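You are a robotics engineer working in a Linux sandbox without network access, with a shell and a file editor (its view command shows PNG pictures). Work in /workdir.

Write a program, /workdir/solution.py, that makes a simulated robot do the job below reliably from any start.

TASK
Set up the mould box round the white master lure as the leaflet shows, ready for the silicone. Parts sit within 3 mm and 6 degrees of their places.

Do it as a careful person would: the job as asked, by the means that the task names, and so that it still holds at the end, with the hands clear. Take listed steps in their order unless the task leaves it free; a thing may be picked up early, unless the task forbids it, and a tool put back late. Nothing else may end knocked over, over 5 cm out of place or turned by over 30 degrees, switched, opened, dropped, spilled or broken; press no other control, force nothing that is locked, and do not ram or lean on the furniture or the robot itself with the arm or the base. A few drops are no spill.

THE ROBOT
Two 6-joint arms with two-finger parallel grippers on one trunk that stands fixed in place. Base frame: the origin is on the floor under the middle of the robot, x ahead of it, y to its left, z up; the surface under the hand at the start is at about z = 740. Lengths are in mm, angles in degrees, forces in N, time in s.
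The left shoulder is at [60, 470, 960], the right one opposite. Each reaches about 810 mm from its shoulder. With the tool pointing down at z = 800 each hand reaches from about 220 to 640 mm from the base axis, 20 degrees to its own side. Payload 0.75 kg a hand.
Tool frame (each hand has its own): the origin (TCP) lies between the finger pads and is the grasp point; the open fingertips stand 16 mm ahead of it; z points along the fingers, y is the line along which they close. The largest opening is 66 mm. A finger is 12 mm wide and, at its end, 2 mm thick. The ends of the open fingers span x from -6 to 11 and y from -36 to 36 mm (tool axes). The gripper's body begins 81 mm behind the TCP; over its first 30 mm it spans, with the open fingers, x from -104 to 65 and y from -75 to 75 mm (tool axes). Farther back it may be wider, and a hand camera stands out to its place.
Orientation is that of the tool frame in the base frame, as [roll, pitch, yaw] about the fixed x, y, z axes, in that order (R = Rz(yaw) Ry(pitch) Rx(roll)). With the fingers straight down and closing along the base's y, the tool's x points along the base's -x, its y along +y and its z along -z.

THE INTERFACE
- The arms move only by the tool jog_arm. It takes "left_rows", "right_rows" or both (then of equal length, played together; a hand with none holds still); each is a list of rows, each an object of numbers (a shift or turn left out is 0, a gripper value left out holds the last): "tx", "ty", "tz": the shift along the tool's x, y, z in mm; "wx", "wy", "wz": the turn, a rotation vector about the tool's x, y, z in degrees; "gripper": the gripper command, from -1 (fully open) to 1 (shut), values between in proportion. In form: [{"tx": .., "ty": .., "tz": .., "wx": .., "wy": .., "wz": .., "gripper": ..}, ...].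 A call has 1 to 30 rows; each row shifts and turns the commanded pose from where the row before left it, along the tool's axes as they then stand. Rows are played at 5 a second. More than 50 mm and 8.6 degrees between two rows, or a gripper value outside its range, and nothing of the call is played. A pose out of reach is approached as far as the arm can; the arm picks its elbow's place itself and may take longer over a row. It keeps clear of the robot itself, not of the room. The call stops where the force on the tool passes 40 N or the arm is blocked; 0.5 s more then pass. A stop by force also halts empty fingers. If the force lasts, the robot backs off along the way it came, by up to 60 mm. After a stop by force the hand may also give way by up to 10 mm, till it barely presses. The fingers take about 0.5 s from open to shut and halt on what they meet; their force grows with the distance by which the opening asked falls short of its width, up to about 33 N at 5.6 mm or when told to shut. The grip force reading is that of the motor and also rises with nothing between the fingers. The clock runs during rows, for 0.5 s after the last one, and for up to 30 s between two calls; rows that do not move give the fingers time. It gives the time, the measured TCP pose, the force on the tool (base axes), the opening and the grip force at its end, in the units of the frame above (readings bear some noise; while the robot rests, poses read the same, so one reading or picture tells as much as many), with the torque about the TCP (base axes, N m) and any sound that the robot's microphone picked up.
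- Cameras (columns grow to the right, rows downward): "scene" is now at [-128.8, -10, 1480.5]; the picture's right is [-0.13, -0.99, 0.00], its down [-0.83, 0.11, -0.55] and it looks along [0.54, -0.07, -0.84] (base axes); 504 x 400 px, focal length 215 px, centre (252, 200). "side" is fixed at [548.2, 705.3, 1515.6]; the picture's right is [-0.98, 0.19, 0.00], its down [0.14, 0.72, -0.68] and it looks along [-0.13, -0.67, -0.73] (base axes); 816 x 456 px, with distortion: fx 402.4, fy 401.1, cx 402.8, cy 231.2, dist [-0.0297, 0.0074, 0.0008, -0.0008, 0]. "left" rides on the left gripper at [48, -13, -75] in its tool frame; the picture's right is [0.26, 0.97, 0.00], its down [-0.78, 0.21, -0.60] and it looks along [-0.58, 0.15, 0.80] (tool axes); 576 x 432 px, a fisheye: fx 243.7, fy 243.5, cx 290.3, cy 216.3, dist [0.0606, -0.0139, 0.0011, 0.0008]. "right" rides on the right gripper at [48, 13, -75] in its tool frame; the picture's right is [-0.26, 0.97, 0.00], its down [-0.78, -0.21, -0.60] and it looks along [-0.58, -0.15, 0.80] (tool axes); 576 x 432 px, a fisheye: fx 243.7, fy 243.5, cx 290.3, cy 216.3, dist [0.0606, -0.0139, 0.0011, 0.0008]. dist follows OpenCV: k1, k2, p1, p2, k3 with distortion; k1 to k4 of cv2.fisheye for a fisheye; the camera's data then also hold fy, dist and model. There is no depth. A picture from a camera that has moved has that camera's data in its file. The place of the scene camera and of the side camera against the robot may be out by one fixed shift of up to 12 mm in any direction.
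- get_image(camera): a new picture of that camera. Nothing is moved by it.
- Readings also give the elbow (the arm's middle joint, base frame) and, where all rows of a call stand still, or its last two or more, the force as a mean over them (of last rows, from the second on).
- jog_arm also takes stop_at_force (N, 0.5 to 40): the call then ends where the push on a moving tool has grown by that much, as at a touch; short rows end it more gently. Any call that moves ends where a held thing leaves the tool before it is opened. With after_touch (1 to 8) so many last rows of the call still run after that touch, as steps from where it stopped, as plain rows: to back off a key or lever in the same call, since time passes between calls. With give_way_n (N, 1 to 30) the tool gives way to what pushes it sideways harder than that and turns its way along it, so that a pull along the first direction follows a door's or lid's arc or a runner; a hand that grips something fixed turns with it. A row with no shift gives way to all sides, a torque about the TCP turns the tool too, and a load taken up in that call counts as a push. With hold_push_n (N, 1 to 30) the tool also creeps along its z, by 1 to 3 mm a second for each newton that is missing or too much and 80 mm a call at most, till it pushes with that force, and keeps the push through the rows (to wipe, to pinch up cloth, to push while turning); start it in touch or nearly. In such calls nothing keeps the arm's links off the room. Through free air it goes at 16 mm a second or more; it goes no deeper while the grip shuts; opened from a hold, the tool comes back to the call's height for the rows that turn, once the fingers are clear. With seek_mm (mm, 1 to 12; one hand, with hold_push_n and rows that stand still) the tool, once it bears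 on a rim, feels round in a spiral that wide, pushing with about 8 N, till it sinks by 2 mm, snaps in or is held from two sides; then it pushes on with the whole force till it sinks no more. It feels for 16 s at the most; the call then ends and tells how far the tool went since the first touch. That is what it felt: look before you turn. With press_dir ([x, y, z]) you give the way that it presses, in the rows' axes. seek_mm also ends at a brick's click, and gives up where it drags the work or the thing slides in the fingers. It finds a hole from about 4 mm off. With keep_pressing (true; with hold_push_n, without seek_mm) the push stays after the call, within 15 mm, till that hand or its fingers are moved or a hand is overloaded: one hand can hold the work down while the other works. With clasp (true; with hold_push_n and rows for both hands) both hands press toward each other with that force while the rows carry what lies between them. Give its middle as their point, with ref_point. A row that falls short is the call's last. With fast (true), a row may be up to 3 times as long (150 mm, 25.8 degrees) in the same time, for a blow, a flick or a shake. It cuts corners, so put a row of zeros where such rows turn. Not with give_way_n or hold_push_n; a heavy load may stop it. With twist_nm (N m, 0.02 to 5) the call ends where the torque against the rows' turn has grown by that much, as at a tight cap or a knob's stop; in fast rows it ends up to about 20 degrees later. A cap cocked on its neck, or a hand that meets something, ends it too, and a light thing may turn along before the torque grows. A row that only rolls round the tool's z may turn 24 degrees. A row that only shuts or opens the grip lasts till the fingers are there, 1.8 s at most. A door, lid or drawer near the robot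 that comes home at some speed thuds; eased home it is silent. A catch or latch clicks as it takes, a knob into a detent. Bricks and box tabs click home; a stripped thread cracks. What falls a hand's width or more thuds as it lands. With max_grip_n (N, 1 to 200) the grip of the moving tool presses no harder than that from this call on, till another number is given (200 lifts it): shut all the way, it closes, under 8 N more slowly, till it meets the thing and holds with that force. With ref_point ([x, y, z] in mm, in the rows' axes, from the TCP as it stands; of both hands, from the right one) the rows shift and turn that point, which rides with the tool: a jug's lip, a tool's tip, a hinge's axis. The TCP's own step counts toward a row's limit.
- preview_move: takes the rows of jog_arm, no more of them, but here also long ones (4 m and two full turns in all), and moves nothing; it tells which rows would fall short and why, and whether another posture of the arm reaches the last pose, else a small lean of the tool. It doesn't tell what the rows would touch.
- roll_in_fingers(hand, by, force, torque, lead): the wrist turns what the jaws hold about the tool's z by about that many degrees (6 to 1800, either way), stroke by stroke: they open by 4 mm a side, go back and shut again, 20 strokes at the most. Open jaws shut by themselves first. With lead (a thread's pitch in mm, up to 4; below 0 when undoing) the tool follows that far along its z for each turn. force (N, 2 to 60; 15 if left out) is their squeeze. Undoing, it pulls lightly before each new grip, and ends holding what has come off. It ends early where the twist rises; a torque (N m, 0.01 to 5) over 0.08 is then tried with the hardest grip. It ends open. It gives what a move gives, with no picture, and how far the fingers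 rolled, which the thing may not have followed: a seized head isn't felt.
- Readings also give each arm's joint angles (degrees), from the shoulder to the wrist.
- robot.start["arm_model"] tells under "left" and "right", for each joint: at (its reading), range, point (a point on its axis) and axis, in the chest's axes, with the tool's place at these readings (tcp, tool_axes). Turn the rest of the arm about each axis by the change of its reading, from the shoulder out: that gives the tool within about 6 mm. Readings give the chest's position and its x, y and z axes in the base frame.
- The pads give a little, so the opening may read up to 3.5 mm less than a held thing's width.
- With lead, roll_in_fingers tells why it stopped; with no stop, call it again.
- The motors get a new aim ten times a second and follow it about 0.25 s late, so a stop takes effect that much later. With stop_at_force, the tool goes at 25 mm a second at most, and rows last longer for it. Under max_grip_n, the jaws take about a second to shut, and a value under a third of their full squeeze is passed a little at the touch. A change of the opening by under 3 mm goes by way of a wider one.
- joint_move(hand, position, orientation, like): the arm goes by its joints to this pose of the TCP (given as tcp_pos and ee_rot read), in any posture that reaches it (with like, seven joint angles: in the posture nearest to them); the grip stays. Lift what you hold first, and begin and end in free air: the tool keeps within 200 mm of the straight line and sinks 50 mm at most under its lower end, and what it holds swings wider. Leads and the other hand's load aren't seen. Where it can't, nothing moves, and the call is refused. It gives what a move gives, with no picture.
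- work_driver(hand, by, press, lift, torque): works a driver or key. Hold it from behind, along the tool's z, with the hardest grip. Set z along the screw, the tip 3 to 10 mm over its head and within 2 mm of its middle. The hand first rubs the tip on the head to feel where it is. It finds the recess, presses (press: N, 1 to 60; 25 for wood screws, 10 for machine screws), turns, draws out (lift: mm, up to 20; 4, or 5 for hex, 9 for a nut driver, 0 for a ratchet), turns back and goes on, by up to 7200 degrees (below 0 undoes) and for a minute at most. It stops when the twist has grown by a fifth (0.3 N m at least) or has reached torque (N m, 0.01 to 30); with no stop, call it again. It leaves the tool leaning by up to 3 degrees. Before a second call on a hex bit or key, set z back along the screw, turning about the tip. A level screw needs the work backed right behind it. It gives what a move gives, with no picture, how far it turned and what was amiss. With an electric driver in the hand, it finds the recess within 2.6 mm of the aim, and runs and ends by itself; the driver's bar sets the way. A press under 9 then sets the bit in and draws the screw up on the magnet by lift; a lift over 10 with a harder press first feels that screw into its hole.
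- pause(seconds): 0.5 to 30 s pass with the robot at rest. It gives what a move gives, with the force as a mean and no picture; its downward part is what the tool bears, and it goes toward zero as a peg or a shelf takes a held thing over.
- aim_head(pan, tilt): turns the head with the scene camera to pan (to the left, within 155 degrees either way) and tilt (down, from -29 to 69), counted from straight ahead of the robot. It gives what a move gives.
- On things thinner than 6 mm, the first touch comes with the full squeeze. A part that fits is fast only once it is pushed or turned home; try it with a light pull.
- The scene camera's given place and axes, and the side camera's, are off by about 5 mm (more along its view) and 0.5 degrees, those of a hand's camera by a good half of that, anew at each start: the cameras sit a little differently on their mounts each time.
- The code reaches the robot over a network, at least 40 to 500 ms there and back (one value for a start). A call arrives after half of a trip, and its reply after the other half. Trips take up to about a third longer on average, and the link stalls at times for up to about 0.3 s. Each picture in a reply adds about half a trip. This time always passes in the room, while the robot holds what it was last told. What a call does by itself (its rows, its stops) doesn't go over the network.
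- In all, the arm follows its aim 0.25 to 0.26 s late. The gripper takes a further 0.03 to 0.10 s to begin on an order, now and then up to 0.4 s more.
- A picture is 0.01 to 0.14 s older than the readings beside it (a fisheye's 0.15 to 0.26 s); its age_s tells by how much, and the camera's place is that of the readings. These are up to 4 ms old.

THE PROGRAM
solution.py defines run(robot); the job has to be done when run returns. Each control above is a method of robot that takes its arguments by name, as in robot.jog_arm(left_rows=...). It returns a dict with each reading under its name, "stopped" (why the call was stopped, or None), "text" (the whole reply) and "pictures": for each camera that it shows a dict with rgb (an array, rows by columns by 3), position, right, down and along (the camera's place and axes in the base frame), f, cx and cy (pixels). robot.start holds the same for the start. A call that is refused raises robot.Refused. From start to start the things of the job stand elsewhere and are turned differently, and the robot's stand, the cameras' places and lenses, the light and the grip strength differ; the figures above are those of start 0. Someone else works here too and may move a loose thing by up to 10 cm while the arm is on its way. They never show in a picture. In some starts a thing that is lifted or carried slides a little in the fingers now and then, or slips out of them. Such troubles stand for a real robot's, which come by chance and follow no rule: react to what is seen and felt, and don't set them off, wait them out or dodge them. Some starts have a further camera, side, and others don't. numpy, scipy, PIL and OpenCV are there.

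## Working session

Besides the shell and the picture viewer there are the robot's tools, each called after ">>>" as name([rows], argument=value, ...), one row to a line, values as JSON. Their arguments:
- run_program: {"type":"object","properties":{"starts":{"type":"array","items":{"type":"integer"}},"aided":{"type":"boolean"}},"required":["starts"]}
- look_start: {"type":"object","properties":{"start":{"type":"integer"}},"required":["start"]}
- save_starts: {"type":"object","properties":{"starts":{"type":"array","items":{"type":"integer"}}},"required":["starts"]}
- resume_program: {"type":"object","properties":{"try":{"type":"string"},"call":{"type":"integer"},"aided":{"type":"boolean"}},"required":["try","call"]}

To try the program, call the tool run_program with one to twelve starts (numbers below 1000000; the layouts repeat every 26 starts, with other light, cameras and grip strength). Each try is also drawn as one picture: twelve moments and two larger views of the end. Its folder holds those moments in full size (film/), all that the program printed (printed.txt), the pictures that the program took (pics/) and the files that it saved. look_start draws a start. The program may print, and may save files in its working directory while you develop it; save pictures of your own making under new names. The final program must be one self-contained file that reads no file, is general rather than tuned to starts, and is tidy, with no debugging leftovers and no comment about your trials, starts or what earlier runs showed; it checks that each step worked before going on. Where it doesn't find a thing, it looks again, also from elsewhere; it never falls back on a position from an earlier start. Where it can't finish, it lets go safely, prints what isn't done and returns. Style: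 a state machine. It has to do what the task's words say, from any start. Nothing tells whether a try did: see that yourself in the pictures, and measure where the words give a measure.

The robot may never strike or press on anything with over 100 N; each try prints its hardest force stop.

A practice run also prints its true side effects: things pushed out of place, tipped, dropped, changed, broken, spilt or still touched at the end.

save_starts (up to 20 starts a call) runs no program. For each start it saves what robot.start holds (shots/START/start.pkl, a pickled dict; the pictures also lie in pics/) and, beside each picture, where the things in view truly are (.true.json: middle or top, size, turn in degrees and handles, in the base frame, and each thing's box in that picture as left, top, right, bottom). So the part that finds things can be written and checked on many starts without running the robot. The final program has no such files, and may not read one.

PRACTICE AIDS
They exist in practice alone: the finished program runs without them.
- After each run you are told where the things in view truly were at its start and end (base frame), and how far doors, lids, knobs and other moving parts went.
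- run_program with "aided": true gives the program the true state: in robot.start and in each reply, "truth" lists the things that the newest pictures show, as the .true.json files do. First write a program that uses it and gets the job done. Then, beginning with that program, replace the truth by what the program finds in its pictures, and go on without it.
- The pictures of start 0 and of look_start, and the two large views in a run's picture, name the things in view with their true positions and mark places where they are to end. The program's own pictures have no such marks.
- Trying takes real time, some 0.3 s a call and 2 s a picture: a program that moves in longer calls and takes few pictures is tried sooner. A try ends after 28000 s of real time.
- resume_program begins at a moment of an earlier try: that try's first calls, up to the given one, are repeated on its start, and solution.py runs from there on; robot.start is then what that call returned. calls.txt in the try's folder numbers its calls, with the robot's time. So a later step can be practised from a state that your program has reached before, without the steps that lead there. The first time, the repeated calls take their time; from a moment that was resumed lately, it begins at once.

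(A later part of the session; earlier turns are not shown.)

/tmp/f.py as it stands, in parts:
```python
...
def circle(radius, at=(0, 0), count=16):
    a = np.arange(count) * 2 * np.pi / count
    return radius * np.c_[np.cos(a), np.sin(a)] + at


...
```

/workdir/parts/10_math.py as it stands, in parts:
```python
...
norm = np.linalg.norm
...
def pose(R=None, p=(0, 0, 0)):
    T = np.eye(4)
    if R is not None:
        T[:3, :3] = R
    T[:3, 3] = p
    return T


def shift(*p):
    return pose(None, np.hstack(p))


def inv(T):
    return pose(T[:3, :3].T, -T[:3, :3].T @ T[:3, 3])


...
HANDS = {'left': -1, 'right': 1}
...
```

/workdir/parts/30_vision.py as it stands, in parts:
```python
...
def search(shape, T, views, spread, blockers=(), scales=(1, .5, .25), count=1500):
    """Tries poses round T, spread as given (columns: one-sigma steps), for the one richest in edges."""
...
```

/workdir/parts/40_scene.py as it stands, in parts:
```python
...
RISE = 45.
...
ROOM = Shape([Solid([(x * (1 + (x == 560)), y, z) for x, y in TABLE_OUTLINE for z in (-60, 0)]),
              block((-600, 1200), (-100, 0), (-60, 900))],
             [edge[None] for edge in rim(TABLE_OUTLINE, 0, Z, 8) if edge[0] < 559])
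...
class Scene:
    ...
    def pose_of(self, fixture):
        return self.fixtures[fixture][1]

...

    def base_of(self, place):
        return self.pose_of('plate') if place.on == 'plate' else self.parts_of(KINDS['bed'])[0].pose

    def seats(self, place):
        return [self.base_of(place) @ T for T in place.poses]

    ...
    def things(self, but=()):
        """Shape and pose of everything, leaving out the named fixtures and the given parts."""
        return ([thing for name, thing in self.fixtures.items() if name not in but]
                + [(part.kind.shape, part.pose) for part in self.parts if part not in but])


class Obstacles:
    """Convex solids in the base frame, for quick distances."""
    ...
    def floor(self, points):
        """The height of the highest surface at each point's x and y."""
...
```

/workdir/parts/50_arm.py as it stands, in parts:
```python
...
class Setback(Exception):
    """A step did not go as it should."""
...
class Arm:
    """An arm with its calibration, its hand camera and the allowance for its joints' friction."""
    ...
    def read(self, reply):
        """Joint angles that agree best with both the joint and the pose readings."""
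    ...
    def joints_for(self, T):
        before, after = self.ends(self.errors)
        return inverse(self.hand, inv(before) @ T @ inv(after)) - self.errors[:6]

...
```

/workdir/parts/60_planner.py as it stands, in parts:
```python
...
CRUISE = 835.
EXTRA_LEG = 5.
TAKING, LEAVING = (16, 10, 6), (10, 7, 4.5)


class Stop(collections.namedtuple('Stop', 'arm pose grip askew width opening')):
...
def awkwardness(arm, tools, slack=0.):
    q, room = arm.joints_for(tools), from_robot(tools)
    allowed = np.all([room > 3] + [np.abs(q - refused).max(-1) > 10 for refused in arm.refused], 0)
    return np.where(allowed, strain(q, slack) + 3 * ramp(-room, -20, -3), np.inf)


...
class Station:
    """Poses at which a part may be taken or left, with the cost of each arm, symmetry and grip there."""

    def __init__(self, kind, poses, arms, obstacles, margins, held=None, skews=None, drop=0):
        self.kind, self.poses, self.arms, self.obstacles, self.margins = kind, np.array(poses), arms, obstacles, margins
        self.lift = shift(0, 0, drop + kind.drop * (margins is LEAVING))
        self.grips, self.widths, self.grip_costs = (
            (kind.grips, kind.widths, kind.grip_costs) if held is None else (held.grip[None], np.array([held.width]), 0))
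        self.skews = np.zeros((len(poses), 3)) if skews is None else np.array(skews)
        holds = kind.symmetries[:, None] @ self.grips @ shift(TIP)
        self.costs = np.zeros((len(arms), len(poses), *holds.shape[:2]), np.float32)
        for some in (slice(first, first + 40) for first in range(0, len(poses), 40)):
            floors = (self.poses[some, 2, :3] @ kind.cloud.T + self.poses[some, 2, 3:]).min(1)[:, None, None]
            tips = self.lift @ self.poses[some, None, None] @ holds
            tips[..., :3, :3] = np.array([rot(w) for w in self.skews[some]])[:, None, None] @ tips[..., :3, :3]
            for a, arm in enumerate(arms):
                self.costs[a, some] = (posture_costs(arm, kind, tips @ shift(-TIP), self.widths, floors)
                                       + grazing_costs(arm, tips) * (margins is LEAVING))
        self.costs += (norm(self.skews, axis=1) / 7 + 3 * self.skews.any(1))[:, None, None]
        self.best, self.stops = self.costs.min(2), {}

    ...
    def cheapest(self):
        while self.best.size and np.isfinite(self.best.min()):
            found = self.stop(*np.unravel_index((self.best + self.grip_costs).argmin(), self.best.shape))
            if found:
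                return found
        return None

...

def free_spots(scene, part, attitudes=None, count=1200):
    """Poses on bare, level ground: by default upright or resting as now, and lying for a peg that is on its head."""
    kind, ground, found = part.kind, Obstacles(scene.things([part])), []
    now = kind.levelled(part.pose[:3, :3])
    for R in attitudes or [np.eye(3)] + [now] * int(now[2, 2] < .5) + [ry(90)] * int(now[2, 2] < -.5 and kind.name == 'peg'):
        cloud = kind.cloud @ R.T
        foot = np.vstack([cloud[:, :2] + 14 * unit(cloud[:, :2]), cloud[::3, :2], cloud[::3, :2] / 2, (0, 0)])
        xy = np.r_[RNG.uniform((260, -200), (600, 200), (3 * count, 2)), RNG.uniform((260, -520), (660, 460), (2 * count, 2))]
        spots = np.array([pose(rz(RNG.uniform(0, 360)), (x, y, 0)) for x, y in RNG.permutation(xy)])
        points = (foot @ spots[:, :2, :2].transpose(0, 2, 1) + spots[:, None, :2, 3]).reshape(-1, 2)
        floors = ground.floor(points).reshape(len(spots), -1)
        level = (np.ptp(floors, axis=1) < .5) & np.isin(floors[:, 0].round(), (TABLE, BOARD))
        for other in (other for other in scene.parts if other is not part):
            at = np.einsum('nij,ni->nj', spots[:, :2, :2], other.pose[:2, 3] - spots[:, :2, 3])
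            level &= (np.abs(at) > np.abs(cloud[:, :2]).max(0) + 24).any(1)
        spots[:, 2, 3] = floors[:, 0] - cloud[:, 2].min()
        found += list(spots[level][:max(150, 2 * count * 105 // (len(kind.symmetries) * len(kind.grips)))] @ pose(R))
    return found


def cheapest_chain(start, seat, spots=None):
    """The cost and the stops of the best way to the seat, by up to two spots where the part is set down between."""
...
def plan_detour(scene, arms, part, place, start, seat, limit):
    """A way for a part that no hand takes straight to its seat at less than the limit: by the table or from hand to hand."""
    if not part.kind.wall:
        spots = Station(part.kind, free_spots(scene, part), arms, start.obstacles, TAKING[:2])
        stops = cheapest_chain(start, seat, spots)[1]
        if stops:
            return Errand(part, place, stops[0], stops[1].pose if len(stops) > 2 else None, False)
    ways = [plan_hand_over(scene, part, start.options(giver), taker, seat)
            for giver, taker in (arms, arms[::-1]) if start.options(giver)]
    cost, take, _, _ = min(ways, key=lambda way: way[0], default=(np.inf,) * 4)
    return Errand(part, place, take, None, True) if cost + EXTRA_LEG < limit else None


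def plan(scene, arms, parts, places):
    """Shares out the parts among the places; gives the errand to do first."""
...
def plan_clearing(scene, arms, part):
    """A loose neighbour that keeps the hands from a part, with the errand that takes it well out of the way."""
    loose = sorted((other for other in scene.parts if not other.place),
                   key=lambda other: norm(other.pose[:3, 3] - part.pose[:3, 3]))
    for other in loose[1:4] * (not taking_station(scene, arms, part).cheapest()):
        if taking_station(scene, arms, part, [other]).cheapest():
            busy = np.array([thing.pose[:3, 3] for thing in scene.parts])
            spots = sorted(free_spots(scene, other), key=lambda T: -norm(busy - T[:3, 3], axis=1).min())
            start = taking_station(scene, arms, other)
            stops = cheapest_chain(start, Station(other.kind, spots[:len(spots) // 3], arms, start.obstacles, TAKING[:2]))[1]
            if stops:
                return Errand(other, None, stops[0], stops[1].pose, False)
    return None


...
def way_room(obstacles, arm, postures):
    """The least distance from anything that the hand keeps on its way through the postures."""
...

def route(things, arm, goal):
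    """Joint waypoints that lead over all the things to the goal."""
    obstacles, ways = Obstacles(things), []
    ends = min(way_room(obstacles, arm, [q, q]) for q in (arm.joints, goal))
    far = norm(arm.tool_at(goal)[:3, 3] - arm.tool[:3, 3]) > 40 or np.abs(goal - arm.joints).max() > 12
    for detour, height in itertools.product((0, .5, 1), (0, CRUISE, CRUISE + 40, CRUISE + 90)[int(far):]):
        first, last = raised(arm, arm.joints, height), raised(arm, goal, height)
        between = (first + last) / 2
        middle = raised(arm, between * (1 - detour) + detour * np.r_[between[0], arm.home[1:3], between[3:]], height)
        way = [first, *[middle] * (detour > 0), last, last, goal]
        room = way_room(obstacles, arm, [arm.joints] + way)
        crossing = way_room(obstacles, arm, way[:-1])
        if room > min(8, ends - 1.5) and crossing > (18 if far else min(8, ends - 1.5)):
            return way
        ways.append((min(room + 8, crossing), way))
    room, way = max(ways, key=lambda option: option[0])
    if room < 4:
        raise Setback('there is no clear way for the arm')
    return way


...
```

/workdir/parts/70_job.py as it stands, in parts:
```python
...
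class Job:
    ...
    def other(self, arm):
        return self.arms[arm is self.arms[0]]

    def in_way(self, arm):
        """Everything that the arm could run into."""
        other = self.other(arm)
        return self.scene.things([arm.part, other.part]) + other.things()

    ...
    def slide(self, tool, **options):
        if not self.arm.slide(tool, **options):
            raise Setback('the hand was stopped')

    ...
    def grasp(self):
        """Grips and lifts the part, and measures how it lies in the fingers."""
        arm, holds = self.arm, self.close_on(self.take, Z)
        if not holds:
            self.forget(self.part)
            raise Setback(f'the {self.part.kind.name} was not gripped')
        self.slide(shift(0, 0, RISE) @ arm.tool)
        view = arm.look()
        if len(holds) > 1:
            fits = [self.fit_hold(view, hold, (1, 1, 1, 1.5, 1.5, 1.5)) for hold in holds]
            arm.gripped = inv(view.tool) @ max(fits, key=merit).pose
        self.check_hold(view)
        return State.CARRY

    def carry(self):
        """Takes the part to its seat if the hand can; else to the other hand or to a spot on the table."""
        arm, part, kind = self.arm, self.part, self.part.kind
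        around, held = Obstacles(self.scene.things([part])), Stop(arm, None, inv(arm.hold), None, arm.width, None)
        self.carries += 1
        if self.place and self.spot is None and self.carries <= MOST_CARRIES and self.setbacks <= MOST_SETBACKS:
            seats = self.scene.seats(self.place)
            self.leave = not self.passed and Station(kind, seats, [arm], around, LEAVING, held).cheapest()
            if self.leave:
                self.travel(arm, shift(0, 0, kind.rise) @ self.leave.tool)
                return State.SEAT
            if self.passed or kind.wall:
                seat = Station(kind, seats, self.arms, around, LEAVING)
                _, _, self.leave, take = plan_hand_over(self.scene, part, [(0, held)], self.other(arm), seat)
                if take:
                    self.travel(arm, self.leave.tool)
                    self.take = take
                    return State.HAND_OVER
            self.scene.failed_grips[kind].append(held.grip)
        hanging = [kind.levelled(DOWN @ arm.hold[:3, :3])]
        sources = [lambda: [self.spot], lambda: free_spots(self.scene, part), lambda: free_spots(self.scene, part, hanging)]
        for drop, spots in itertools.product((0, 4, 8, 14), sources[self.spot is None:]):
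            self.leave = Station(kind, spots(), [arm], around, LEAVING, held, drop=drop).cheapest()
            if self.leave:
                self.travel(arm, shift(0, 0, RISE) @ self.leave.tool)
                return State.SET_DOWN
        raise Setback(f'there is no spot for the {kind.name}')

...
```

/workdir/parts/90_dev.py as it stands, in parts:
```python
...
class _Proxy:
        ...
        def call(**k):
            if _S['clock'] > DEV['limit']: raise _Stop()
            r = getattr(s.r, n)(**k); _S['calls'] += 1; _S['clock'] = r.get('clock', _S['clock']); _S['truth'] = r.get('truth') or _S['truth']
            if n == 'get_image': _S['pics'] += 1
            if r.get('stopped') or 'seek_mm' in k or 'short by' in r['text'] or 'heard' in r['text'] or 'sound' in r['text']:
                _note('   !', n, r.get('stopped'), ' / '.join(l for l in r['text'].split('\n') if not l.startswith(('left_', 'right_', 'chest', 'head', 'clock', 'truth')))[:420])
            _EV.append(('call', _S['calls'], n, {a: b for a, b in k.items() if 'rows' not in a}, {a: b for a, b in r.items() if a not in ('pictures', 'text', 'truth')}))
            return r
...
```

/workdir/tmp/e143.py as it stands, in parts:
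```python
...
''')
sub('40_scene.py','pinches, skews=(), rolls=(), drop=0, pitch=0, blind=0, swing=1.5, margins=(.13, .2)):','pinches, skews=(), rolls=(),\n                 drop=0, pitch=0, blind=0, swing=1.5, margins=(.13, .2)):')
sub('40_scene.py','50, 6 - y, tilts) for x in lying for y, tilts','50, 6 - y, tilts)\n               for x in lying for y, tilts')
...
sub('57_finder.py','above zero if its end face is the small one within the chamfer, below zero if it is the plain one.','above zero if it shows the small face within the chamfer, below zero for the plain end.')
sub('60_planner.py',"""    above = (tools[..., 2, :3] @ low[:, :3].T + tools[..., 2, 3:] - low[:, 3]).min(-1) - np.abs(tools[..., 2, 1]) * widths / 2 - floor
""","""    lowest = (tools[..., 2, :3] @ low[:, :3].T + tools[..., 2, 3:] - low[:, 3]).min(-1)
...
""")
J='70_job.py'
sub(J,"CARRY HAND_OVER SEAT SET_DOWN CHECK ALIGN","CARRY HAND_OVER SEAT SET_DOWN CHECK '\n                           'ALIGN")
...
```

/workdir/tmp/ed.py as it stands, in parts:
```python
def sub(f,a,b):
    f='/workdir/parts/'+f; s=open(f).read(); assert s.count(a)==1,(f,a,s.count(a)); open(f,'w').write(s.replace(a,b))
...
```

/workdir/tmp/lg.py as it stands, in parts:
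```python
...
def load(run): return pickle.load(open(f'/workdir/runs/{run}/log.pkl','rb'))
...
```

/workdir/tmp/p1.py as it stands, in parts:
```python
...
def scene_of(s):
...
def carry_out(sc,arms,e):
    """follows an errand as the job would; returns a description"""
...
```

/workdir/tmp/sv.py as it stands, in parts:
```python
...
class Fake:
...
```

```bash
cd /workdir; cat tmp/tr.py; cat tmp/ed.py; cat tmp/lib.py | head -30; cat tmp/off.py | head -40; cat parts/10_math.py | sed -n 1,171p
```

```text
"""tr.py RUN name from to : truth of a part in the true plate frame per picture"""
import pickle,sys,numpy as np
np.set_printoptions(suppress=True,precision=1)
ev=pickle.load(open('/workdir/runs/%s/ev.pkl'%sys.argv[1],'rb')); last=None
for e in ev:
    if e[0]=='view' and int(sys.argv[3])<=e[1]<=int(sys.argv[4]):
        b=[t for t in e[-1] if t['name']=='mould plate']; s=''
        for t in e[-1]:
            if sys.argv[2] in t['name'] and b:
                a=np.radians(b[0]['yaw']); d=np.array(t['centre'])-b[0]['centre']
                s+=' %s rel %s yaw %d t%d;'%(t['centre'],np.array([d[0]*np.cos(a)+d[1]*np.sin(a),-d[0]*np.sin(a)+d[1]*np.cos(a),d[2]]),t['yaw']-b[0]['yaw'],t['tilt'])
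        if s and s!=last: print('p%d'%e[1],s); last=s
def sub(f,a,b):
    f='/workdir/parts/'+f; s=open(f).read(); assert s.count(a)==1,(f,a,s.count(a)); open(f,'w').write(s.replace(a,b))
def between(f,a,b,new):
    f='/workdir/parts/'+f; s=open(f).read(); i=s.index(a); j=s.index(b,i) if b else len(s); open(f,'w').write(s[:i]+new+s[j:])
import glob,os,sys,pickle,time
sys.path.insert(0,'/workdir/tmp')
for _f in sorted(glob.glob('/workdir/parts/[0-8]*.py')): exec(compile(open(_f).read(),_f,'exec'))
from lg import load,sheet
np.set_printoptions(suppress=True,linewidth=200,precision=2)
def reading(r,h): return pose(Rotation.from_euler('xyz', r[h + '_ee_rot'], degrees=True).as_matrix(), r[h + '_tcp_pos'])
def draw(v,items,z=2,im=None,col=(255,0,255),blockers=(),gam=.8):
    if im is None: im=cv2.resize((255*(v.rgb/255.)**gam).astype(np.uint8),None,fx=z,fy=z,interpolation=cv2.INTER_CUBIC)
    for shape,T in items:
        for p in Edges(v,shape,T,blockers,3000).pixels: cv2.circle(im,tuple(np.round(((p+.5)*z-.5)*16).astype(int)),10,col,-1,cv2.LINE_AA,4)
    return im
def crop(im,uv,r,z):
    M=np.array([[z,0,(r-uv[0])*z],[0,z,(r-uv[1])*z]],float); return cv2.warpAffine(im,M,(int(2*r*z),int(2*r*z)),flags=cv2.INTER_CUBIC)
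def zoom(v,items,at,r,size=340,blockers=(),gam=.8):
    uv=v.project(np.array(at,float)); z=size/2/r; im=crop((255*(v.rgb/255.)**gam).astype(np.uint8),uv,r,z)
    for k,(shape,T) in enumerate(items):
        for p in Edges(v,shape,T,blockers,3000).pixels: cv2.circle(im,tuple(np.round((p-uv+r)*z*16).astype(int)),10,[(255,0,255),(0,255,255),(0,255,0),(255,255,0)][k%4],-1,cv2.LINE_AA,4)
    return im
def heading(v): return np.degrees(np.arctan2(v[1], v[0]))
def wrap(a): return (a + 180.) % 360. - 180.
def rays(self, pixels):
    x = (np.asarray(pixels, float) - self.centre) / self.focal
    t = r = norm(x, axis=-1) + 1e-9
    for _ in range(6):
        t = r / self._stretch(t)
    t = t if self.fisheye else np.arctan(t)
    return np.concatenate([x * (np.sin(t) / r)[..., None], np.cos(t)[..., None]], -1) @ self.pose[:3, :3].T

def on_plane(self, pixels, z):
    rays = self.rays(pixels)
from lib import *
class Fake:
    def __init__(s,start): s.start=start
    def get_image(s,camera): return dict(pictures={camera:s.e['pic']})
def views_of(s,run='005'):
    L=[e for e in load('%s_start%d'%(run,s)) if e['kind']=='pic' and e['h']!='scene']
    st=pickle.load(open('/workdir/shots/%d/start.pkl'%s,'rb')); R=Fake(st); A={h:Arm(R,h) for h in HANDS}; V=[]
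    for e in L:
        a=A[e['h']]; R.e=e; a.read(e['r']); v=a.look(); v.tag=e['tag']; v.truth=e['truth']; V.append(v)
    return A,V
def truth_of(V,tag='survey'):
    T={}
    for v in V:
        if v.tag==tag:
            for t in v.truth: T[t['name'],tuple(t['centre'])]=t
    return list(T.values())
def boot(A,V,log=False):
    S=[v for v in V if v.tag=='survey']
    for a in A.values():
        own=[v for v in S if v.arm is a]; calibrate_mount(a,own[:5]); [a.place_view(v) for v in own]; a.tint=table_tint(own)
    G=rough_landmarks(S); C=Calibration(A.values(),G)
    def cnt(v,n): return Edges(v.arm.place_view(v),LANDMARKS[n],C.pose_of(n),most=2000).count/len(LANDMARKS[n].creases)/norm(v.eye-C.pose_of(n)[:3,3])*(2 if n=='plate' else 1)
    pairs=sorted(itertools.product(S,LANDMARKS),key=lambda p:-cnt(*p)); pairs=[p for p in pairs if cnt(*p)>4e-4]
    for rnd in range(2):
        pairs=[(v,n) for v,n in pairs if not C.sight(v,n,LANDMARKS[n],[(KINDS[k].shape,C.pose_of('walls board')@T) for k,T in RACK])]
    for v in V: v.arm.place_view(v)
    return G,C,pairs
if __name__=='__main__':
  out={}
  for s in (1,2,3,4,5,10,11,14,16,18,20,22):
    A,V=views_of(s); t0=time.time(); G,C,left=boot(A,V); t=[t for t in truth_of(V) if 'plate' in t['name']][0]; P=C.pose_of('plate')
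    r=np.array([gap(C.pose_of(n),a.tool_at(q)@seen) for a,q,n,seen,w in C.sightings])
    print(s,'%.1fs'%(time.time()-t0),len(C.sightings),len(left),P[:2,3]-t['centre'][:2],'%.1f'%(wrap(2*(heading(P[:,0])-t['yaw']))/2),C.values[30:].round(0),np.median(np.abs(r),0))
    for v in V: del v.tone
    for a in A.values(): a.robot=None; a.reply=None
    pickle.dump((A,V,C),open('boot%d.pkl'%s,'wb'))
"""Sets up the mould box round the master lure, in the leaflet's order: bed, lure, wedge, pegs, posts, long walls, short walls.

The hand cameras find every thing by fitting its edges to their pictures, and calibrate the arms on the plate and the boards.
The class Job, at the end, is the state machine:

    SURVEY -> CHOOSE -> APPROACH -> GRASP -> CARRY -> SEAT -> CHECK -> CHOOSE ... -> INSPECT -> FINISH

A part that one hand cannot take all the way goes by HAND_OVER or SET_DOWN. SEARCH looks again for a missing part, ALIGN and
EXAMINE see to a lure or a peg that is in doubt, and any step that fails leads to RECOVER. Lengths are in mm, angles in degrees.
"""
import collections
import copy
import enum
import itertools

import cv2
import numpy as np
from scipy.ndimage import gaussian_filter1d
from scipy.optimize import linear_sum_assignment
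from scipy.spatial import ConvexHull
from scipy.spatial.distance import cdist
from scipy.spatial.transform import Rotation

cv2.setNumThreads(1)
RNG = np.random.default_rng(0)

# ---------------------------------------------------------------- poses

X, Y, Z = np.eye(3)
FLAT = np.array([1, 1, 0, 0, 0, 1])
norm = np.linalg.norm


def unit(v):
    return v / (norm(v, axis=-1, keepdims=True) + 1e-12)


def rot(w):
    return cv2.Rodrigues(np.radians(np.asarray(w, float)))[0]


def rx(a):
    return rot(X * a)


def ry(a):
    return rot(Y * a)


def rz(a):
    return rot(Z * a)


def rotvec(R):
    return np.degrees(Rotation.from_matrix(R).as_rotvec())


def pose(R=None, p=(0, 0, 0)):
    T = np.eye(4)
    if R is not None:
        T[:3, :3] = R
    T[:3, 3] = p
    return T


def shift(*p):
    return pose(None, np.hstack(p))


def inv(T):
    return pose(T[:3, :3].T, -T[:3, :3].T @ T[:3, 3])


def apply(T, points):
    return np.asarray(points, float) @ T[:3, :3].T + T[:3, 3]


def step(d):
    """The pose that shifts by d[:3] and turns by d[3:]."""
    return pose(rot(d[3:]), d[:3])


def gap(A, B):
    """The step that leads from pose A to pose B, in A's axes."""
    D = inv(A) @ B
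    return np.r_[D[:3, 3], rotvec(D[:3, :3])]


def nudge(T, d):
    """T shifted and turned about its own origin, along the base's axes."""
    return pose(rot(d[3:]) @ T[:3, :3], T[:3, 3] + d[:3])


def angle(a, b):
    return np.degrees(np.arccos(np.clip(unit(a) @ unit(b), -1, 1)))


def ramp(x, low, high):
    return np.clip((x - low) / (high - low), 0, 1)


def turn_onto(a, b):
    """The least rotation that takes direction a to direction b."""
    return rot(unit(np.cross(a, b)) * angle(a, b))


# ---------------------------------------------------------------- the arms' kinematics

HANDS = {'left': -1, 'right': 1}
DOWN = np.diag([-1., 1, -1])
UPPER_ARM, ELBOW_BEND, FOREARM, WRIST_TO_TCP = 305.85, 11.225, 300., 199.75


def shoulder(hand):
    return np.array([60., -470. * HANDS[hand], 960.])


def links(hand, q):
    """The tool's pose, each joint's axis, and a point on each axis."""
    s, base = HANDS[hand], shoulder(hand)
    waist = rz(s * q[0])
    fore = waist @ ry(q[1] + q[2])
    rolled = fore @ rz(s * q[3])
    R = rolled @ ry(q[4]) @ rz(s * q[5])
    elbow = base + waist @ ry(q[1] + ELBOW_BEND)[:, 2] * UPPER_ARM
    wrist = elbow + fore[:, 2] * FOREARM
    axes = np.array([s * Z, waist[:, 1], waist[:, 1], s * fore[:, 2], rolled[:, 1], s * R[:, 2]])
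    return pose(R, wrist + R[:, 2] * WRIST_TO_TCP), axes, np.array([base, base, elbow, wrist, wrist, wrist])


def forward(hand, q):
    return links(hand, q)[0]


def inverse(hand, T):
    """Joint angles for one tool pose or a stack of them; the elbow is straight where a pose is out of reach."""
    s = HANDS[hand]
    w = T[..., :3, 3] - T[..., :3, 2] * WRIST_TO_TCP - shoulder(hand)
    c = np.clip(((w * w).sum(-1) - UPPER_ARM ** 2 - FOREARM ** 2) / (2 * UPPER_ARM * FOREARM), -1, 1)
    bend, waist = np.arccos(c), np.arctan2(w[..., 1], w[..., 0])
    lean = (np.arctan2(np.hypot(w[..., 0], w[..., 1]), w[..., 2])
            - np.arctan2(FOREARM * np.sin(bend), UPPER_ARM + FOREARM * c))
    across = np.stack([-np.sin(waist), np.cos(waist), 0 * waist], -1)
    fore = np.stack([np.cos(waist) * np.sin(lean + bend), np.sin(waist) * np.sin(lean + bend), np.cos(lean + bend)], -1)
    M = np.stack([np.cross(across, fore), across, fore], -2) @ T[..., :3, :3]
    q = np.stack([s * waist, lean, bend, s * np.arctan2(M[..., 1, 2], M[..., 0, 2]),
                  np.arccos(np.clip(M[..., 2, 2], -1, 1)), s * np.arctan2(M[..., 2, 1], -M[..., 2, 0])], -1)
    return np.degrees(q) + (0, -ELBOW_BEND, ELBOW_BEND, 0, 0, 0)


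def strain(q, slack=0.):
    """How awkward postures are; infinite beyond the joints' ranges, at full stretch or with a straight wrist."""
    waist, lean, elbow, roll, pitch, spin = np.moveaxis(q, -1, 0)
    fold = 110 + 8 * np.cos(np.radians(spin))
    room = np.min([115 - np.abs(waist), 68.8 - lean, elbow - 23, 150 - elbow, 125 - np.abs(roll), pitch - 18, fold - pitch,
                   166 - np.abs(spin)], 0)
    cost = (np.maximum([(48 - elbow) / 18, (40 - pitch) / 18, (lean - 64) / 3], 0) ** 2).sum(0) + .3 * (spin / 170) ** 4
    return np.where(room + slack > 0, cost, np.inf)


def gravity_load(hand, q):
    """The torque (N m) that the arm's own weight puts on each joint."""
    T, axes, points = links(hand, q)
    masses = ((1, .8, .3 * points[1] + .7 * points[2]), (2, .75, .4 * points[2] + .6 * points[3]),
              (5, .75, apply(T, (-20, 0, -100))))
    load = np.zeros(6)
    for last, mass, at in masses:
        load[:last + 1] += (np.cross(at - points, -9.81e-3 * mass * Z) * axes).sum(1)[:last + 1]
    return load
```

```bash
cd /workdir; cat > tmp/drops.py <<'E'
import pickle,re,glob,numpy as np
np.set_printoptions(suppress=True,precision=0)
N={'bed':'parting bed','lure':'master lure','wedge':'sprue wedge','peg':'brass key peg','post':'grooved corner post','long':'long mould wall','short':'short mould wall'}
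for f in sorted(glob.glob('runs/01[4-9]*/log.txt')+glob.glob('runs/02*/log.txt')):
    L=open(f).read().split('\n'); ev=None
    for i,l in enumerate(L):
        if re.search('(GRASP|CARRY) SETBACK the (part is no|hand was|arm was)',l) and ('no longer' in l or 'left the tool' in L[i-1]):
            ch=[x for x in L[:i] if ' CHOOSE ' in x and '->' in x][-1]; kind=ch.split()[3]
            ap=[x for x in L[:i] if 'APPROACH GRASP' in x][-1]; p0=int(re.search(r' p(\d+)',ap).group(1)); p1=int(re.search(r' p(\d+)$',l).group(1))
            ev=ev or pickle.load(open(f.replace('log.txt','ev.pkl'),'rb'))
            V={e[1]:e for e in ev if e[0]=='view'}
            c=int(re.search(r' c(\d+)',l).group(1)); call=[e for e in ev if e[0]=='call' and e[1]==c][0]
            h=V[p0][2]; tcp=np.array(call[4].get(h+'_tcp_pos',[0,0,0]))
            was=np.array(eval(ap[ap.rindex('['):])) if 'None' not in ap[-6:] else None
            before=[np.array(t['centre']) for p in range(1,p0+1) if p in V for t in V[p][-1] if t['name']==N[kind]]
            later=[(p,t) for p in range(p1+1,p1+12) if p in V for t in V[p][-1] if t['name']==N[kind] and min(np.linalg.norm(np.array(t['centre'])-b) for b in before)>4]
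            if later and was is not None:
                t=later[0][1]; print(f[5:-8],l.split()[2],kind,'was',was,'tcp',tcp,'landed',t['centre'],'tilt',t['tilt'],'dist %.0f'%np.linalg.norm((np.array(t['centre'])-(was if 'GRASP' in l else tcp))[:2]))
            else: print(f[5:-8],l.split()[2],kind,'was',was,'tcp',tcp,'same place/unseen')
E
python3 tmp/drops.py
```

```text
014_start13 GRASP lure was [295.   2. 749.] tcp [0 0 0] same place/unseen
014_start17 GRASP bed was [368. 267. 757.] tcp [365. 267. 816.] landed [369.0, 267.0, 803.0] tilt 0 dist 1
015_start18 GRASP post was [ 322. -500.  771.] tcp [ 336. -499.  837.] landed [292.0, -505.0, 750.0] tilt 90 dist 30
017_start17 GRASP lure was [714. 309. 749.] tcp [716. 346. 827.] landed [729.0, 307.0, 749.0] tilt 2 dist 15
019_start7 GRASP lure was [297.  82. 750.] tcp [300. 102. 803.] landed [300.0, 74.0, 749.0] tilt 2 dist 9
020_start27 GRASP long was [ 618. -413.  777.] tcp [0 0 0] landed [618.0, -419.0, 777.0] tilt 0 dist 6
020_start31 CARRY lure was [513. 129. 753.] tcp [506. 109. 850.] landed [468.0, 96.0, 750.0] tilt 1 dist 40
020_start34 GRASP post was [ 575. -226.  771.] tcp [0 0 0] landed [595.0, -189.0, 750.0] tilt 90 dist 42
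021_start25 GRASP lure was [458. 254. 758.] tcp [462. 305. 819.] landed [397.0, 254.0, 758.0] tilt 178 dist 61
021_start25 GRASP long was [ 516. -420.  777.] tcp [0 0 0] landed [538.0, -428.0, 760.0] tilt 109 dist 23
021_start53 GRASP lure was [718. 251. 749.] tcp [707. 251. 784.] landed [733.0, 243.0, 749.0] tilt 2 dist 17
021_start76 GRASP lure was [442.  16. 749.] tcp [0 0 0] landed [449.0, 25.0, 749.0] tilt 2 dist 11
022_start36 GRASP long was [ 568. -363.  777.] tcp [0 0 0] landed [568.0, -366.0, 821.0] tilt 1 dist 3
023_start107 CARRY lure was [631. 392. 749.] tcp [490. 122. 865.] landed [459.0, 148.0, 753.0] tilt 6 dist 40
023_start117 GRASP post was [ 628. -183.  750.] tcp [ 608. -197.  808.] landed [625.0, -186.0, 750.0] tilt 90 dist 4
023_start117 GRASP post was [ 440. -515.  771.] tcp [ 446. -518.  844.] same place/unseen
023_start121 GRASP wedge was [571. 134. 750.] tcp [576. 132. 789.] landed [597.0, 132.0, 750.0] tilt 0 dist 26
023_start121 GRASP post was [ 574. -204.  753.] tcp [0 0 0] landed [502.0, -209.0, 750.0] tilt 90 dist 72
023_start121 GRASP post was [ 470. -355.  780.] tcp [0 0 0] landed [476.0, -348.0, 780.0] tilt 0 dist 9
```

```bash
cd /workdir; head -3 tmp/ends.txt; cat >> tmp/ends.txt <<'E'
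216: 472 -35 751 -94; 472 -35 768 87; 470 -45 777 86; 478 48 780 87; 487 -115 778; 449 -113 778; 458 32 778; 495 29 778; 447 70 782 175; 434 -136 782 176; 498 -139 782 88; 511 66 782 -93; 505 -37 788 -94; 440 -33 788 -94; 466 -137 788 177; 479 68 788 177
217: 458 -45 751 -29; 458 -45 768 -30; 452 -38 777 -31; 532 -86 780 -30; 399 10 778; 525 -62 778; 506 -95 778; 380 -23 778; 384 34 782 151; 532 -124 782 -29; 352 -22 782 150; 563 -68 782 -27; 441 -73 788 151; 474 -17 788 -30; 548 -95 788 -120; 368 7 788 -120
219: 514 -61 751 -95; 515 -60 768 85; 511 -70 777 84; 522 23 780 85; 502 7 778; 489 -137 778; 526 -140 778; 539 4 778; 491 45 782 -5; 537 -166 782 85; 555 40 782 174; 473 -161 782 176; 547 -63 788 85; 482 -58 788 85; 523 42 788 175; 506 -163 788 -5
220: 474 8 751 -27; 474 7 768 -27; 467 13 777 -27; 549 -31 780 -28; 524 -39 778; 413 61 778; 396 26 778; 542 -7 778; 398 84 782 63; 581 -11 782 63; 368 26 782 -117; 551 -68 782 63; 460 -21 788 153; 490 36 788 -27; 567 -39 788 -118; 383 56 788 -118
221: 470 -71 751 -81; 471 -71 768 99; 470 -81 777 99; 458 11 780 99; 478 -2 778; 465 -152 778; 441 -9 778; 502 -146 778; 422 26 782 99; 485 37 782 99; 519 -168 782 -80; 455 -178 782 -81; 502 -65 788 -81; 438 -77 788 -81; 454 32 788 -170; 486 -173 788 -171
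222: 485 -74 751 -58; 486 -75 768 -58; 483 -65 777 -58; 530 -146 780 -59; 504 -140 778; 461 3 778; 537 -121 778; 429 -17 778; 458 30 782 -147; 403 -4 782 -148; 512 -180 782 121; 567 -146 782 -58; 513 -58 788 -58; 458 -92 788 -58; 540 -162 788 -148; 432 13 788 -149
E
python3 tmp/ends.py 216 217 219 220 221 222; cat tmp/ends.py; ls tmp/fix*.pkl | tr '\n' ' '
```

```text
208: 435 -91 751 150; 436 -91 768 150; 444 -96 777 150; 364 -49 780 150; 369 -74 778; 513 -114 778; 388 -40 778; 495 -147 778; 508 -171 782 -122; 363 -11 782 -30; 331 -66 782 -30; 541 -115 782 149; 452 -63 788 150; 420 -119 788 150; 525 -142 788 -120; 348 -38 788 59
209: 466 -122 751 91; 466 -122 768 92; 464 -132 777 91; 465 -38 780 92; 488 -201 778; 450 -201 778; 484 -56 778; 445 -56 778; 501 -224 782 -89; 496 -18 782 1; 431 -20 782 2; 437 -226 782 92; 498 -121 788 -88; 434 -122 788 -89; 464 -19 788 -178; 470 -225 788 -178
210: 412 -71 751 124; 413 -71 768 -56; 409 -61 777 -56; 460 -140 780 -57; 434 -137 778; 352 -16 778; 384 5 778; 465 -115 778; 497 -138 782 124; 381 32 782 -146; 328 -4 782 -56; 443 -175 782 34; 440 -54 788 -56; 386 -90 788 -56; 355 15 788 -146; 471 -156 788 -146
216 OK  bed 0.2/1 lure 1.0/0 wedge 0.8/1 peg 1.6/0 post 1.7/2 long wall 1.2/0 short wall 1.5/1
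217 OK  bed 0.2/1 lure 1.5/2 wedge 0.8/1 peg 1.5/0 post 1.3/2 long wall 1.6/1 short wall 2.1/1
219 OK  bed 1.4/0 lure 0.5/1 wedge 0.9/0 peg 1.4/0 post 1.3/1 long wall 1.5/0 short wall 1.3/0
220 OK  bed 1.0/0 lure 1.3/0 wedge 1.0/1 peg 1.9/0 post 1.5/0 long wall 1.6/0 short wall 1.5/1
221 OK  bed 1.0/0 lure 0.6/0 wedge 1.5/0 peg 1.4/0 post 1.4/1 long wall 1.2/0 short wall 1.4/1
222 OK  bed 1.4/0 lure 1.4/0 wedge 1.0/1 peg 2.0/0 post 1.8/1 long wall 1.4/0 short wall 1.7/1
"""ends.py [starts]: worst distance and turn from its place for each kind, from the pasted end truths"""
import sys; sys.path.insert(0,'/workdir/tmp')
from lib import *
ORDER=['bed','lure','wedge']+['peg']*4+['post']*4+['long wall']*2+['short wall']*2
PERIOD={'bed':180,'lure':360,'wedge':360,'post':90,'long wall':180,'short wall':180}
for line in open('/workdir/tmp/ends.txt'):
    s,rest=line.split(':')
    if sys.argv[1:] and s not in sys.argv[1:]: continue
    rows=[list(map(float,r.split())) for r in rest.split(';')]
    P=pose(rz(rows[0][3]),(*rows[0][:2],TABLE+PLATE_TOP)); yb=rows[0][3]+180*(abs(wrap(rows[1][3]-rows[0][3]))>90)
    B=pose(rz(yb),P[:3,3]+Z*(PLATE_TOP-RECESS_DEPTH+8)); places=sum(places_in_order(),[]); worst={}; used=set()
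    for kind,r in zip(ORDER,rows[1:]):
        c=[(norm(((P if p.on=='plate' else B)@p.poses[0])[:3,3]-r[:3]),i) for i,p in enumerate(places) if p.kind.name==kind]
        d,i=min(c); used.add(i); T=(P if places[i].on=='plate' else B)@places[i].poses[0]
        a=abs((r[3]-heading(T[:,0])+PERIOD[kind]/2)%PERIOD[kind]-PERIOD[kind]/2) if kind in PERIOD else 0
        worst[kind]=np.maximum(worst.get(kind,(0,0)),(d,a))
    ok=len(used)==15 and all(d<=3 and a<=6 for d,a in worst.values())
    print(s,'OK ' if ok else 'BAD',' '.join('%s %.1f/%.0f'%(k,*v) for k,v in worst.items()))
tmp/fix1.pkl tmp/fix10.pkl tmp/fix11.pkl tmp/fix14.pkl tmp/fix16.pkl tmp/fix18.pkl tmp/fix2.pkl tmp/fix20.pkl tmp/fix22.pkl tmp/fix3.pkl tmp/fix4.pkl tmp/fix5.pkl 
```

```bash
cd /workdir; cp -r parts tmp/parts_ctx15
cd tmp; python3 - <<'E'
# fixtures of every layout from the aided runs
import pickle,glob,re,os
for f in sorted(glob.glob('/workdir/runs/02[0-4]*/ev.pkl')+glob.glob('/workdir/runs/01[89]*/ev.pkl')):
    s=int(re.search(r'start(\d+)',f).group(1))%26
    if os.path.exists('fix%d.pkl'%s): continue
    sc=[e for e in pickle.load(open(f,'rb')) if e[0]=='scene']
    if sc: pickle.dump({n:(None,T) for n,T in sc[0][1].items() if n!='robot'},open('fix%d.pkl'%s,'wb'))
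print(sorted(int(f[3:-4]) for f in glob.glob('fix*.pkl')))
for s in range(26):
    if os.path.exists('fix%d.pkl'%s): F=pickle.load(open('fix%d.pkl'%s,'rb')); print(s,F['room'][1][:2,3].round(),list(F),end=' | ') if s==0 else print(s,F['room'][1][0,3].round(),end=' | ')
E
python3 - <<'E'
from ed import *
sub('40_scene.py','''    def base_of(self, place):''','''    def from_edge(self, points):
        """How far the points are from the table's open edges, inward."""
        sides = ROOM.solids[0].planes
        sides = sides[(np.abs(sides[:, 2]) < .5) & (sides[:, 1] > -.5)] @ inv(self.pose_of('room'))
        return -(points @ sides[:, :3].T + sides[:, 3]).max(-1)

    def base_of(self, place):''')
sub('60_planner.py','''EXTRA_LEG = 5.
''','''EXTRA_LEG = 5.
# A part is kept so far in from the table's edge where it can be, so that it stays on the table if it falls.
SAFE_INSIDE = 110.
''')
sub('60_planner.py','''margins, held=None, skews=None, drop=0):''','''margins, held=None, skews=None, drop=0, extra=0):''')
sub('60_planner.py','''3 * self.skews.any(1))[:, None, None]''','''3 * self.skews.any(1) + extra)[:, None, None]''')
sub('60_planner.py','''def free_spots(scene''','''def edge_costs(scene, poses):
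    return (np.maximum(SAFE_INSIDE - scene.from_edge(np.reshape(poses, (-1, 4, 4))[:, :3, 3]), 0) / 35) ** 2


def spot_station(scene, part, spots, arms, margins=TAKING[:2], **options):
    return Station(part.kind, spots, arms, Obstacles(scene.things([part])), margins, extra=edge_costs(scene, spots), **options)


def free_spots(scene''')
sub('60_planner.py','''        spots = Station(part.kind, free_spots(scene, part), arms, start.obstacles, TAKING[:2])
        stops = cheapest_chain(start, seat, spots)[1]''','''        stops = cheapest_chain(start, seat, spot_station(scene, part, free_spots(scene, part), arms))[1]''')
sub('60_planner.py','''Station(other.kind, spots[:len(spots) // 3], arms, start.obstacles, TAKING[:2]))[1]''','''spot_station(scene, other, spots[:len(spots) // 3], arms))[1]''')
sub('70_job.py','''Station(kind, spots(), [arm], around, LEAVING, held, drop=drop).cheapest()''','''spot_station(self.scene, part, spots(), [arm], LEAVING, held=held, drop=drop).cheapest()''')
sub('60_planner.py','''def route(things, arm, goal):''','''def way_up(scene, things, arm):
    """The tool poses by which a gripped part is lifted: straight up or, near the table's edge, slanting in where there is room."""
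    tool, obstacles = arm.tool, Obstacles(things)
    shifts = np.insert(np.vstack([(0, 0), circle(30, count=12), circle(60, count=12)]), 2, RISE, 1)
    costs = edge_costs(scene, [shift(by) @ tool @ arm.hold for by in shifts]) + norm(shifts[:, :2], axis=1) / 200
    for by, clear in itertools.product(shifts[costs.argsort()[:(costs < costs[0]).sum()]], (12, 25)):
        way = np.array([shift(0, 0, clear) @ tool, shift(by) @ tool])
        if np.isfinite(awkwardness(arm, way, 5)).all() and way_room(obstacles, arm, arm.joints_for(way)) > 8:
            return way
    return [shift(0, 0, RISE) @ tool]


def route(things, arm, goal):''')
sub('70_job.py','''            raise Setback(f'the {self.part.kind.name} was not gripped')
        self.slide(shift(0, 0, RISE) @ arm.tool)
''','''            raise Setback(f'the {self.part.kind.name} was not gripped')
        for tool in way_up(self.scene, self.in_way(arm), arm):
            self.slide(tool)
''')
E
grep -n "def circle" -A4 ../parts/*.py
```

```text
[0, 1, 2, 3, 4, 5, 6, 7, 8, 9, 10, 11, 12, 13, 14, 15, 16, 17, 18, 19, 20, 21, 22, 23, 24, 25]
0 [ 251. -647.] ['plate', 'parts board', 'walls board', 'room', 'leaflet'] | 1 296.0 | 2 246.0 | 3 248.0 | 4 301.0 | 5 249.0 | 6 247.0 | 7 243.0 | 8 245.0 | 9 245.0 | 10 244.0 | 11 248.0 | 12 243.0 | 13 245.0 | 14 298.0 | 15 243.0 | 16 248.0 | 17 249.0 | 18 250.0 | 19 253.0 | 20 248.0 | 21 250.0 | 22 349.0 | 23 251.0 | 24 296.0 | 25 246.0 | ../parts/20_shapes.py:37:def circle(radius, at=(0, 0), count=16):
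../parts/20_shapes.py-38-    a = np.arange(count) * 2 * np.pi / count
../parts/20_shapes.py-39-    return radius * np.c_[np.cos(a), np.sin(a)] + at
../parts/20_shapes.py-40-
../parts/20_shapes.py-41-
```

```bash
cd /workdir/tmp; cat > p3.py <<'E'
from p1 import *
st=pickle.load(open('/workdir/shots/0/start.pkl','rb')); arms=[Arm(Fake(st),h) for h in HANDS]
for s in map(int,sys.argv[1:]):
    sc=scene_of(s); txt=[]; t0=time.time()
    for places in sc.steps:
        k=places[0].kind; w=[]
        while any(p.part is None for p in places):
            loose=[p for p in sc.parts if p.kind is k and not p.place]; free=[p for p in places if p.part is None]
            e=plan(sc,arms,loose,free) or plan_clearing(sc,arms,loose[0])
            if e is None or len(w)>12: w.append('NONE'); loose[0].pose=sc.seats(free[0])[0]; loose[0].place,free[0].part=free[0],loose[0]; continue
            a=e.take.arm; a.joints=a.joints_for(e.take.tool); a.part,a.hold,a.opening=e.part,inv(e.take.tool)@e.part.pose,e.take.width
            m=sc.from_edge(e.part.pose[:3,3]); way=way_up(sc,sc.things([e.part]),a); m2=sc.from_edge((way[-1]@a.hold)[:3,3]); a.part=None; a.joints=a.home.copy()
            d,done=carry_out(sc,arms,e)
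            w.append(('CLEAR-' if not e.place else '')+d[0]+('[%.0f>%.0f]'%(m,m2) if m<100 else '')+('v%.0f'%sc.from_edge(e.spot[:3,3]) if not done else '')+'>'*d.count('>')+' STUCK'*('STUCK' in d))
        txt.append(k.name[:4]+' '+' '.join(w))
    print(s,'%.0fs'%(time.time()-t0),' | '.join(txt),flush=True)
E
export OMP_NUM_THREADS=1 OPENBLAS_NUM_THREADS=1; (timeout 560 python3 p3.py 10 15 0 1 2 3 4 5 6 7 8 9 11 > p3a.txt 2>&1 &) ; timeout 560 python3 p3.py 12 13 14 16 17 18 19 20 21 22 23 24 25 > p3b.txt 2>&1; sleep 15; cat p3a.txt p3b.txt
```

```text
10 15s bed r[92>118] | lure lv136 r | wedg l | peg lv132 l l r r | post r[19>79] r[67>97] r r | long r r | shor r r
15 7s bed l[91>121] | lure l | wedg l | peg lv127 l l l r | post l r[67>97] r r[42>102] | long r r | shor r r
0 16s bed l | lure l | wedg l | peg rv163 r[37>89] l l r | post rv153 r r r[25>85] r[79>109] | long r r | shor r r
1 24s bed l | lure lv83 r[83>83] | wedg l | peg lv105 lv93 l[65>121] l r[93>123] r | post rv276 r r[89>89] r r | long r r | shor r r
2 18s bed l | lure lv101 r | wedg l[40>100] | peg lv92 l r[92>122] l l | post rv109 r r r r | long r r | shor r r
3 13s bed lv109 r | lure lv111 r | wedg lv115 r | peg l r[18>78] r[77>107] l[67>97] | post r r l[88>118] r[34>94] | long r r | shor r> r
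4 15s bed l | lure lv103 r | wedg l | peg lv120 l l r r | post r r r r[54>114] | long r r | shor r r
5 4s bed l | lure l | wedg r | peg l l l l | post r r r r | long r r | shor r r
6 9s bed l[90>120]> | lure lv172 r | wedg r | peg l l r r[78>108] | post r[46>106] r r r | long r r | shor r> r
7 8s bed l | lure r[51>111] | wedg r[69>99] | peg l l[54>114] l l | post rv133 r[38>38] l r[71>101] r[70>100] | long r r | shor r> r
8 10s bed r[85>115] | lure l | wedg l | peg l r l l | post rv107 l r r r | long r r | shor r> r
9 14s bed l | lure l | wedg l | peg lv100 l l r l | post rv212 r l[23>83] r[47>107] r[65>125] | long r> r | shor r r
11 31s bed lv55 r[55>55] | lure lv114 r | wedg l | peg lv167 r l r[60>112] r | post rv163 l l r r | long r r | shor r> r
12 8s bed l | lure l | wedg l | peg l l[75>105] l l[71>101] | post r r l[26>78] r[99>99] | long r> r | shor r r
13 15s bed r[68>98] | lure lv108 r | wedg l | peg r r l l[97>97] | post r r[23>83] r[94>124] r | long r r | shor r r
14 21s bed l[54>114] | lure l | wedg lv102 r | peg lv93 lv97 l r[93>123] l r[97>97] | post rv112 r r r r[18>78] | long r> r | shor r r
16 25s bed l | lure l | wedg lv116 r | peg lv126 r l r[52>112] l | post r l[25>85] r r[78>108] | long r r | shor r> r
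17 10s bed l | lure lv251 l | wedg l | peg r[66>126] l l l | post r r r r[80>110] | long r> r | shor r r
18 20s bed lv177 r | lure r[92>122] | wedg lv181 r | peg l[31>91]v137 l l l r | post rv134 r[73>103] l r r | long r r | shor r> r
19 9s bed r | lure lv115 r | wedg lv227 l | peg r[47>99] l l l | post l[43>74] r[17>77] r[96>96] r | long r r | shor r> r
20 14s bed r | lure r[89>119] | wedg r | peg l l r r[35>95] | post rv118 r[13>73]v117 r l r[17>77] r | long r r | shor r r
21 9s bed l[60>120] | lure lv118 l | wedg lv104 r | peg l l l l | post r r r[74>104] r[30>90] | long r> r | shor r r
22 14s bed l[57>117]v76 r[76>106] | lure lv65 r[65>95] | wedg l | peg lv99 l l r[64>116] r[99>99] | post rv112 r r r[86>116] r | long r r | shor r r
23 14s bed l[98>98] | lure lv133 r | wedg lv120 r | peg l l l r[92>122] | post r l[84>114] r r | long r r | shor r r
24 21s bed lv150 r | lure lv146 r | wedg r[91>121] | peg l l r[82>112] r[76>106] | post rv132 r[71>101]v121 r l r[91>121] r[78>108] | long r r | shor r> r
25 13s bed r[88>118] | lure l | wedg lv142 r | peg lv112 r l l r | post r r r[24>55] r[83>113] | long r r | shor r r
```

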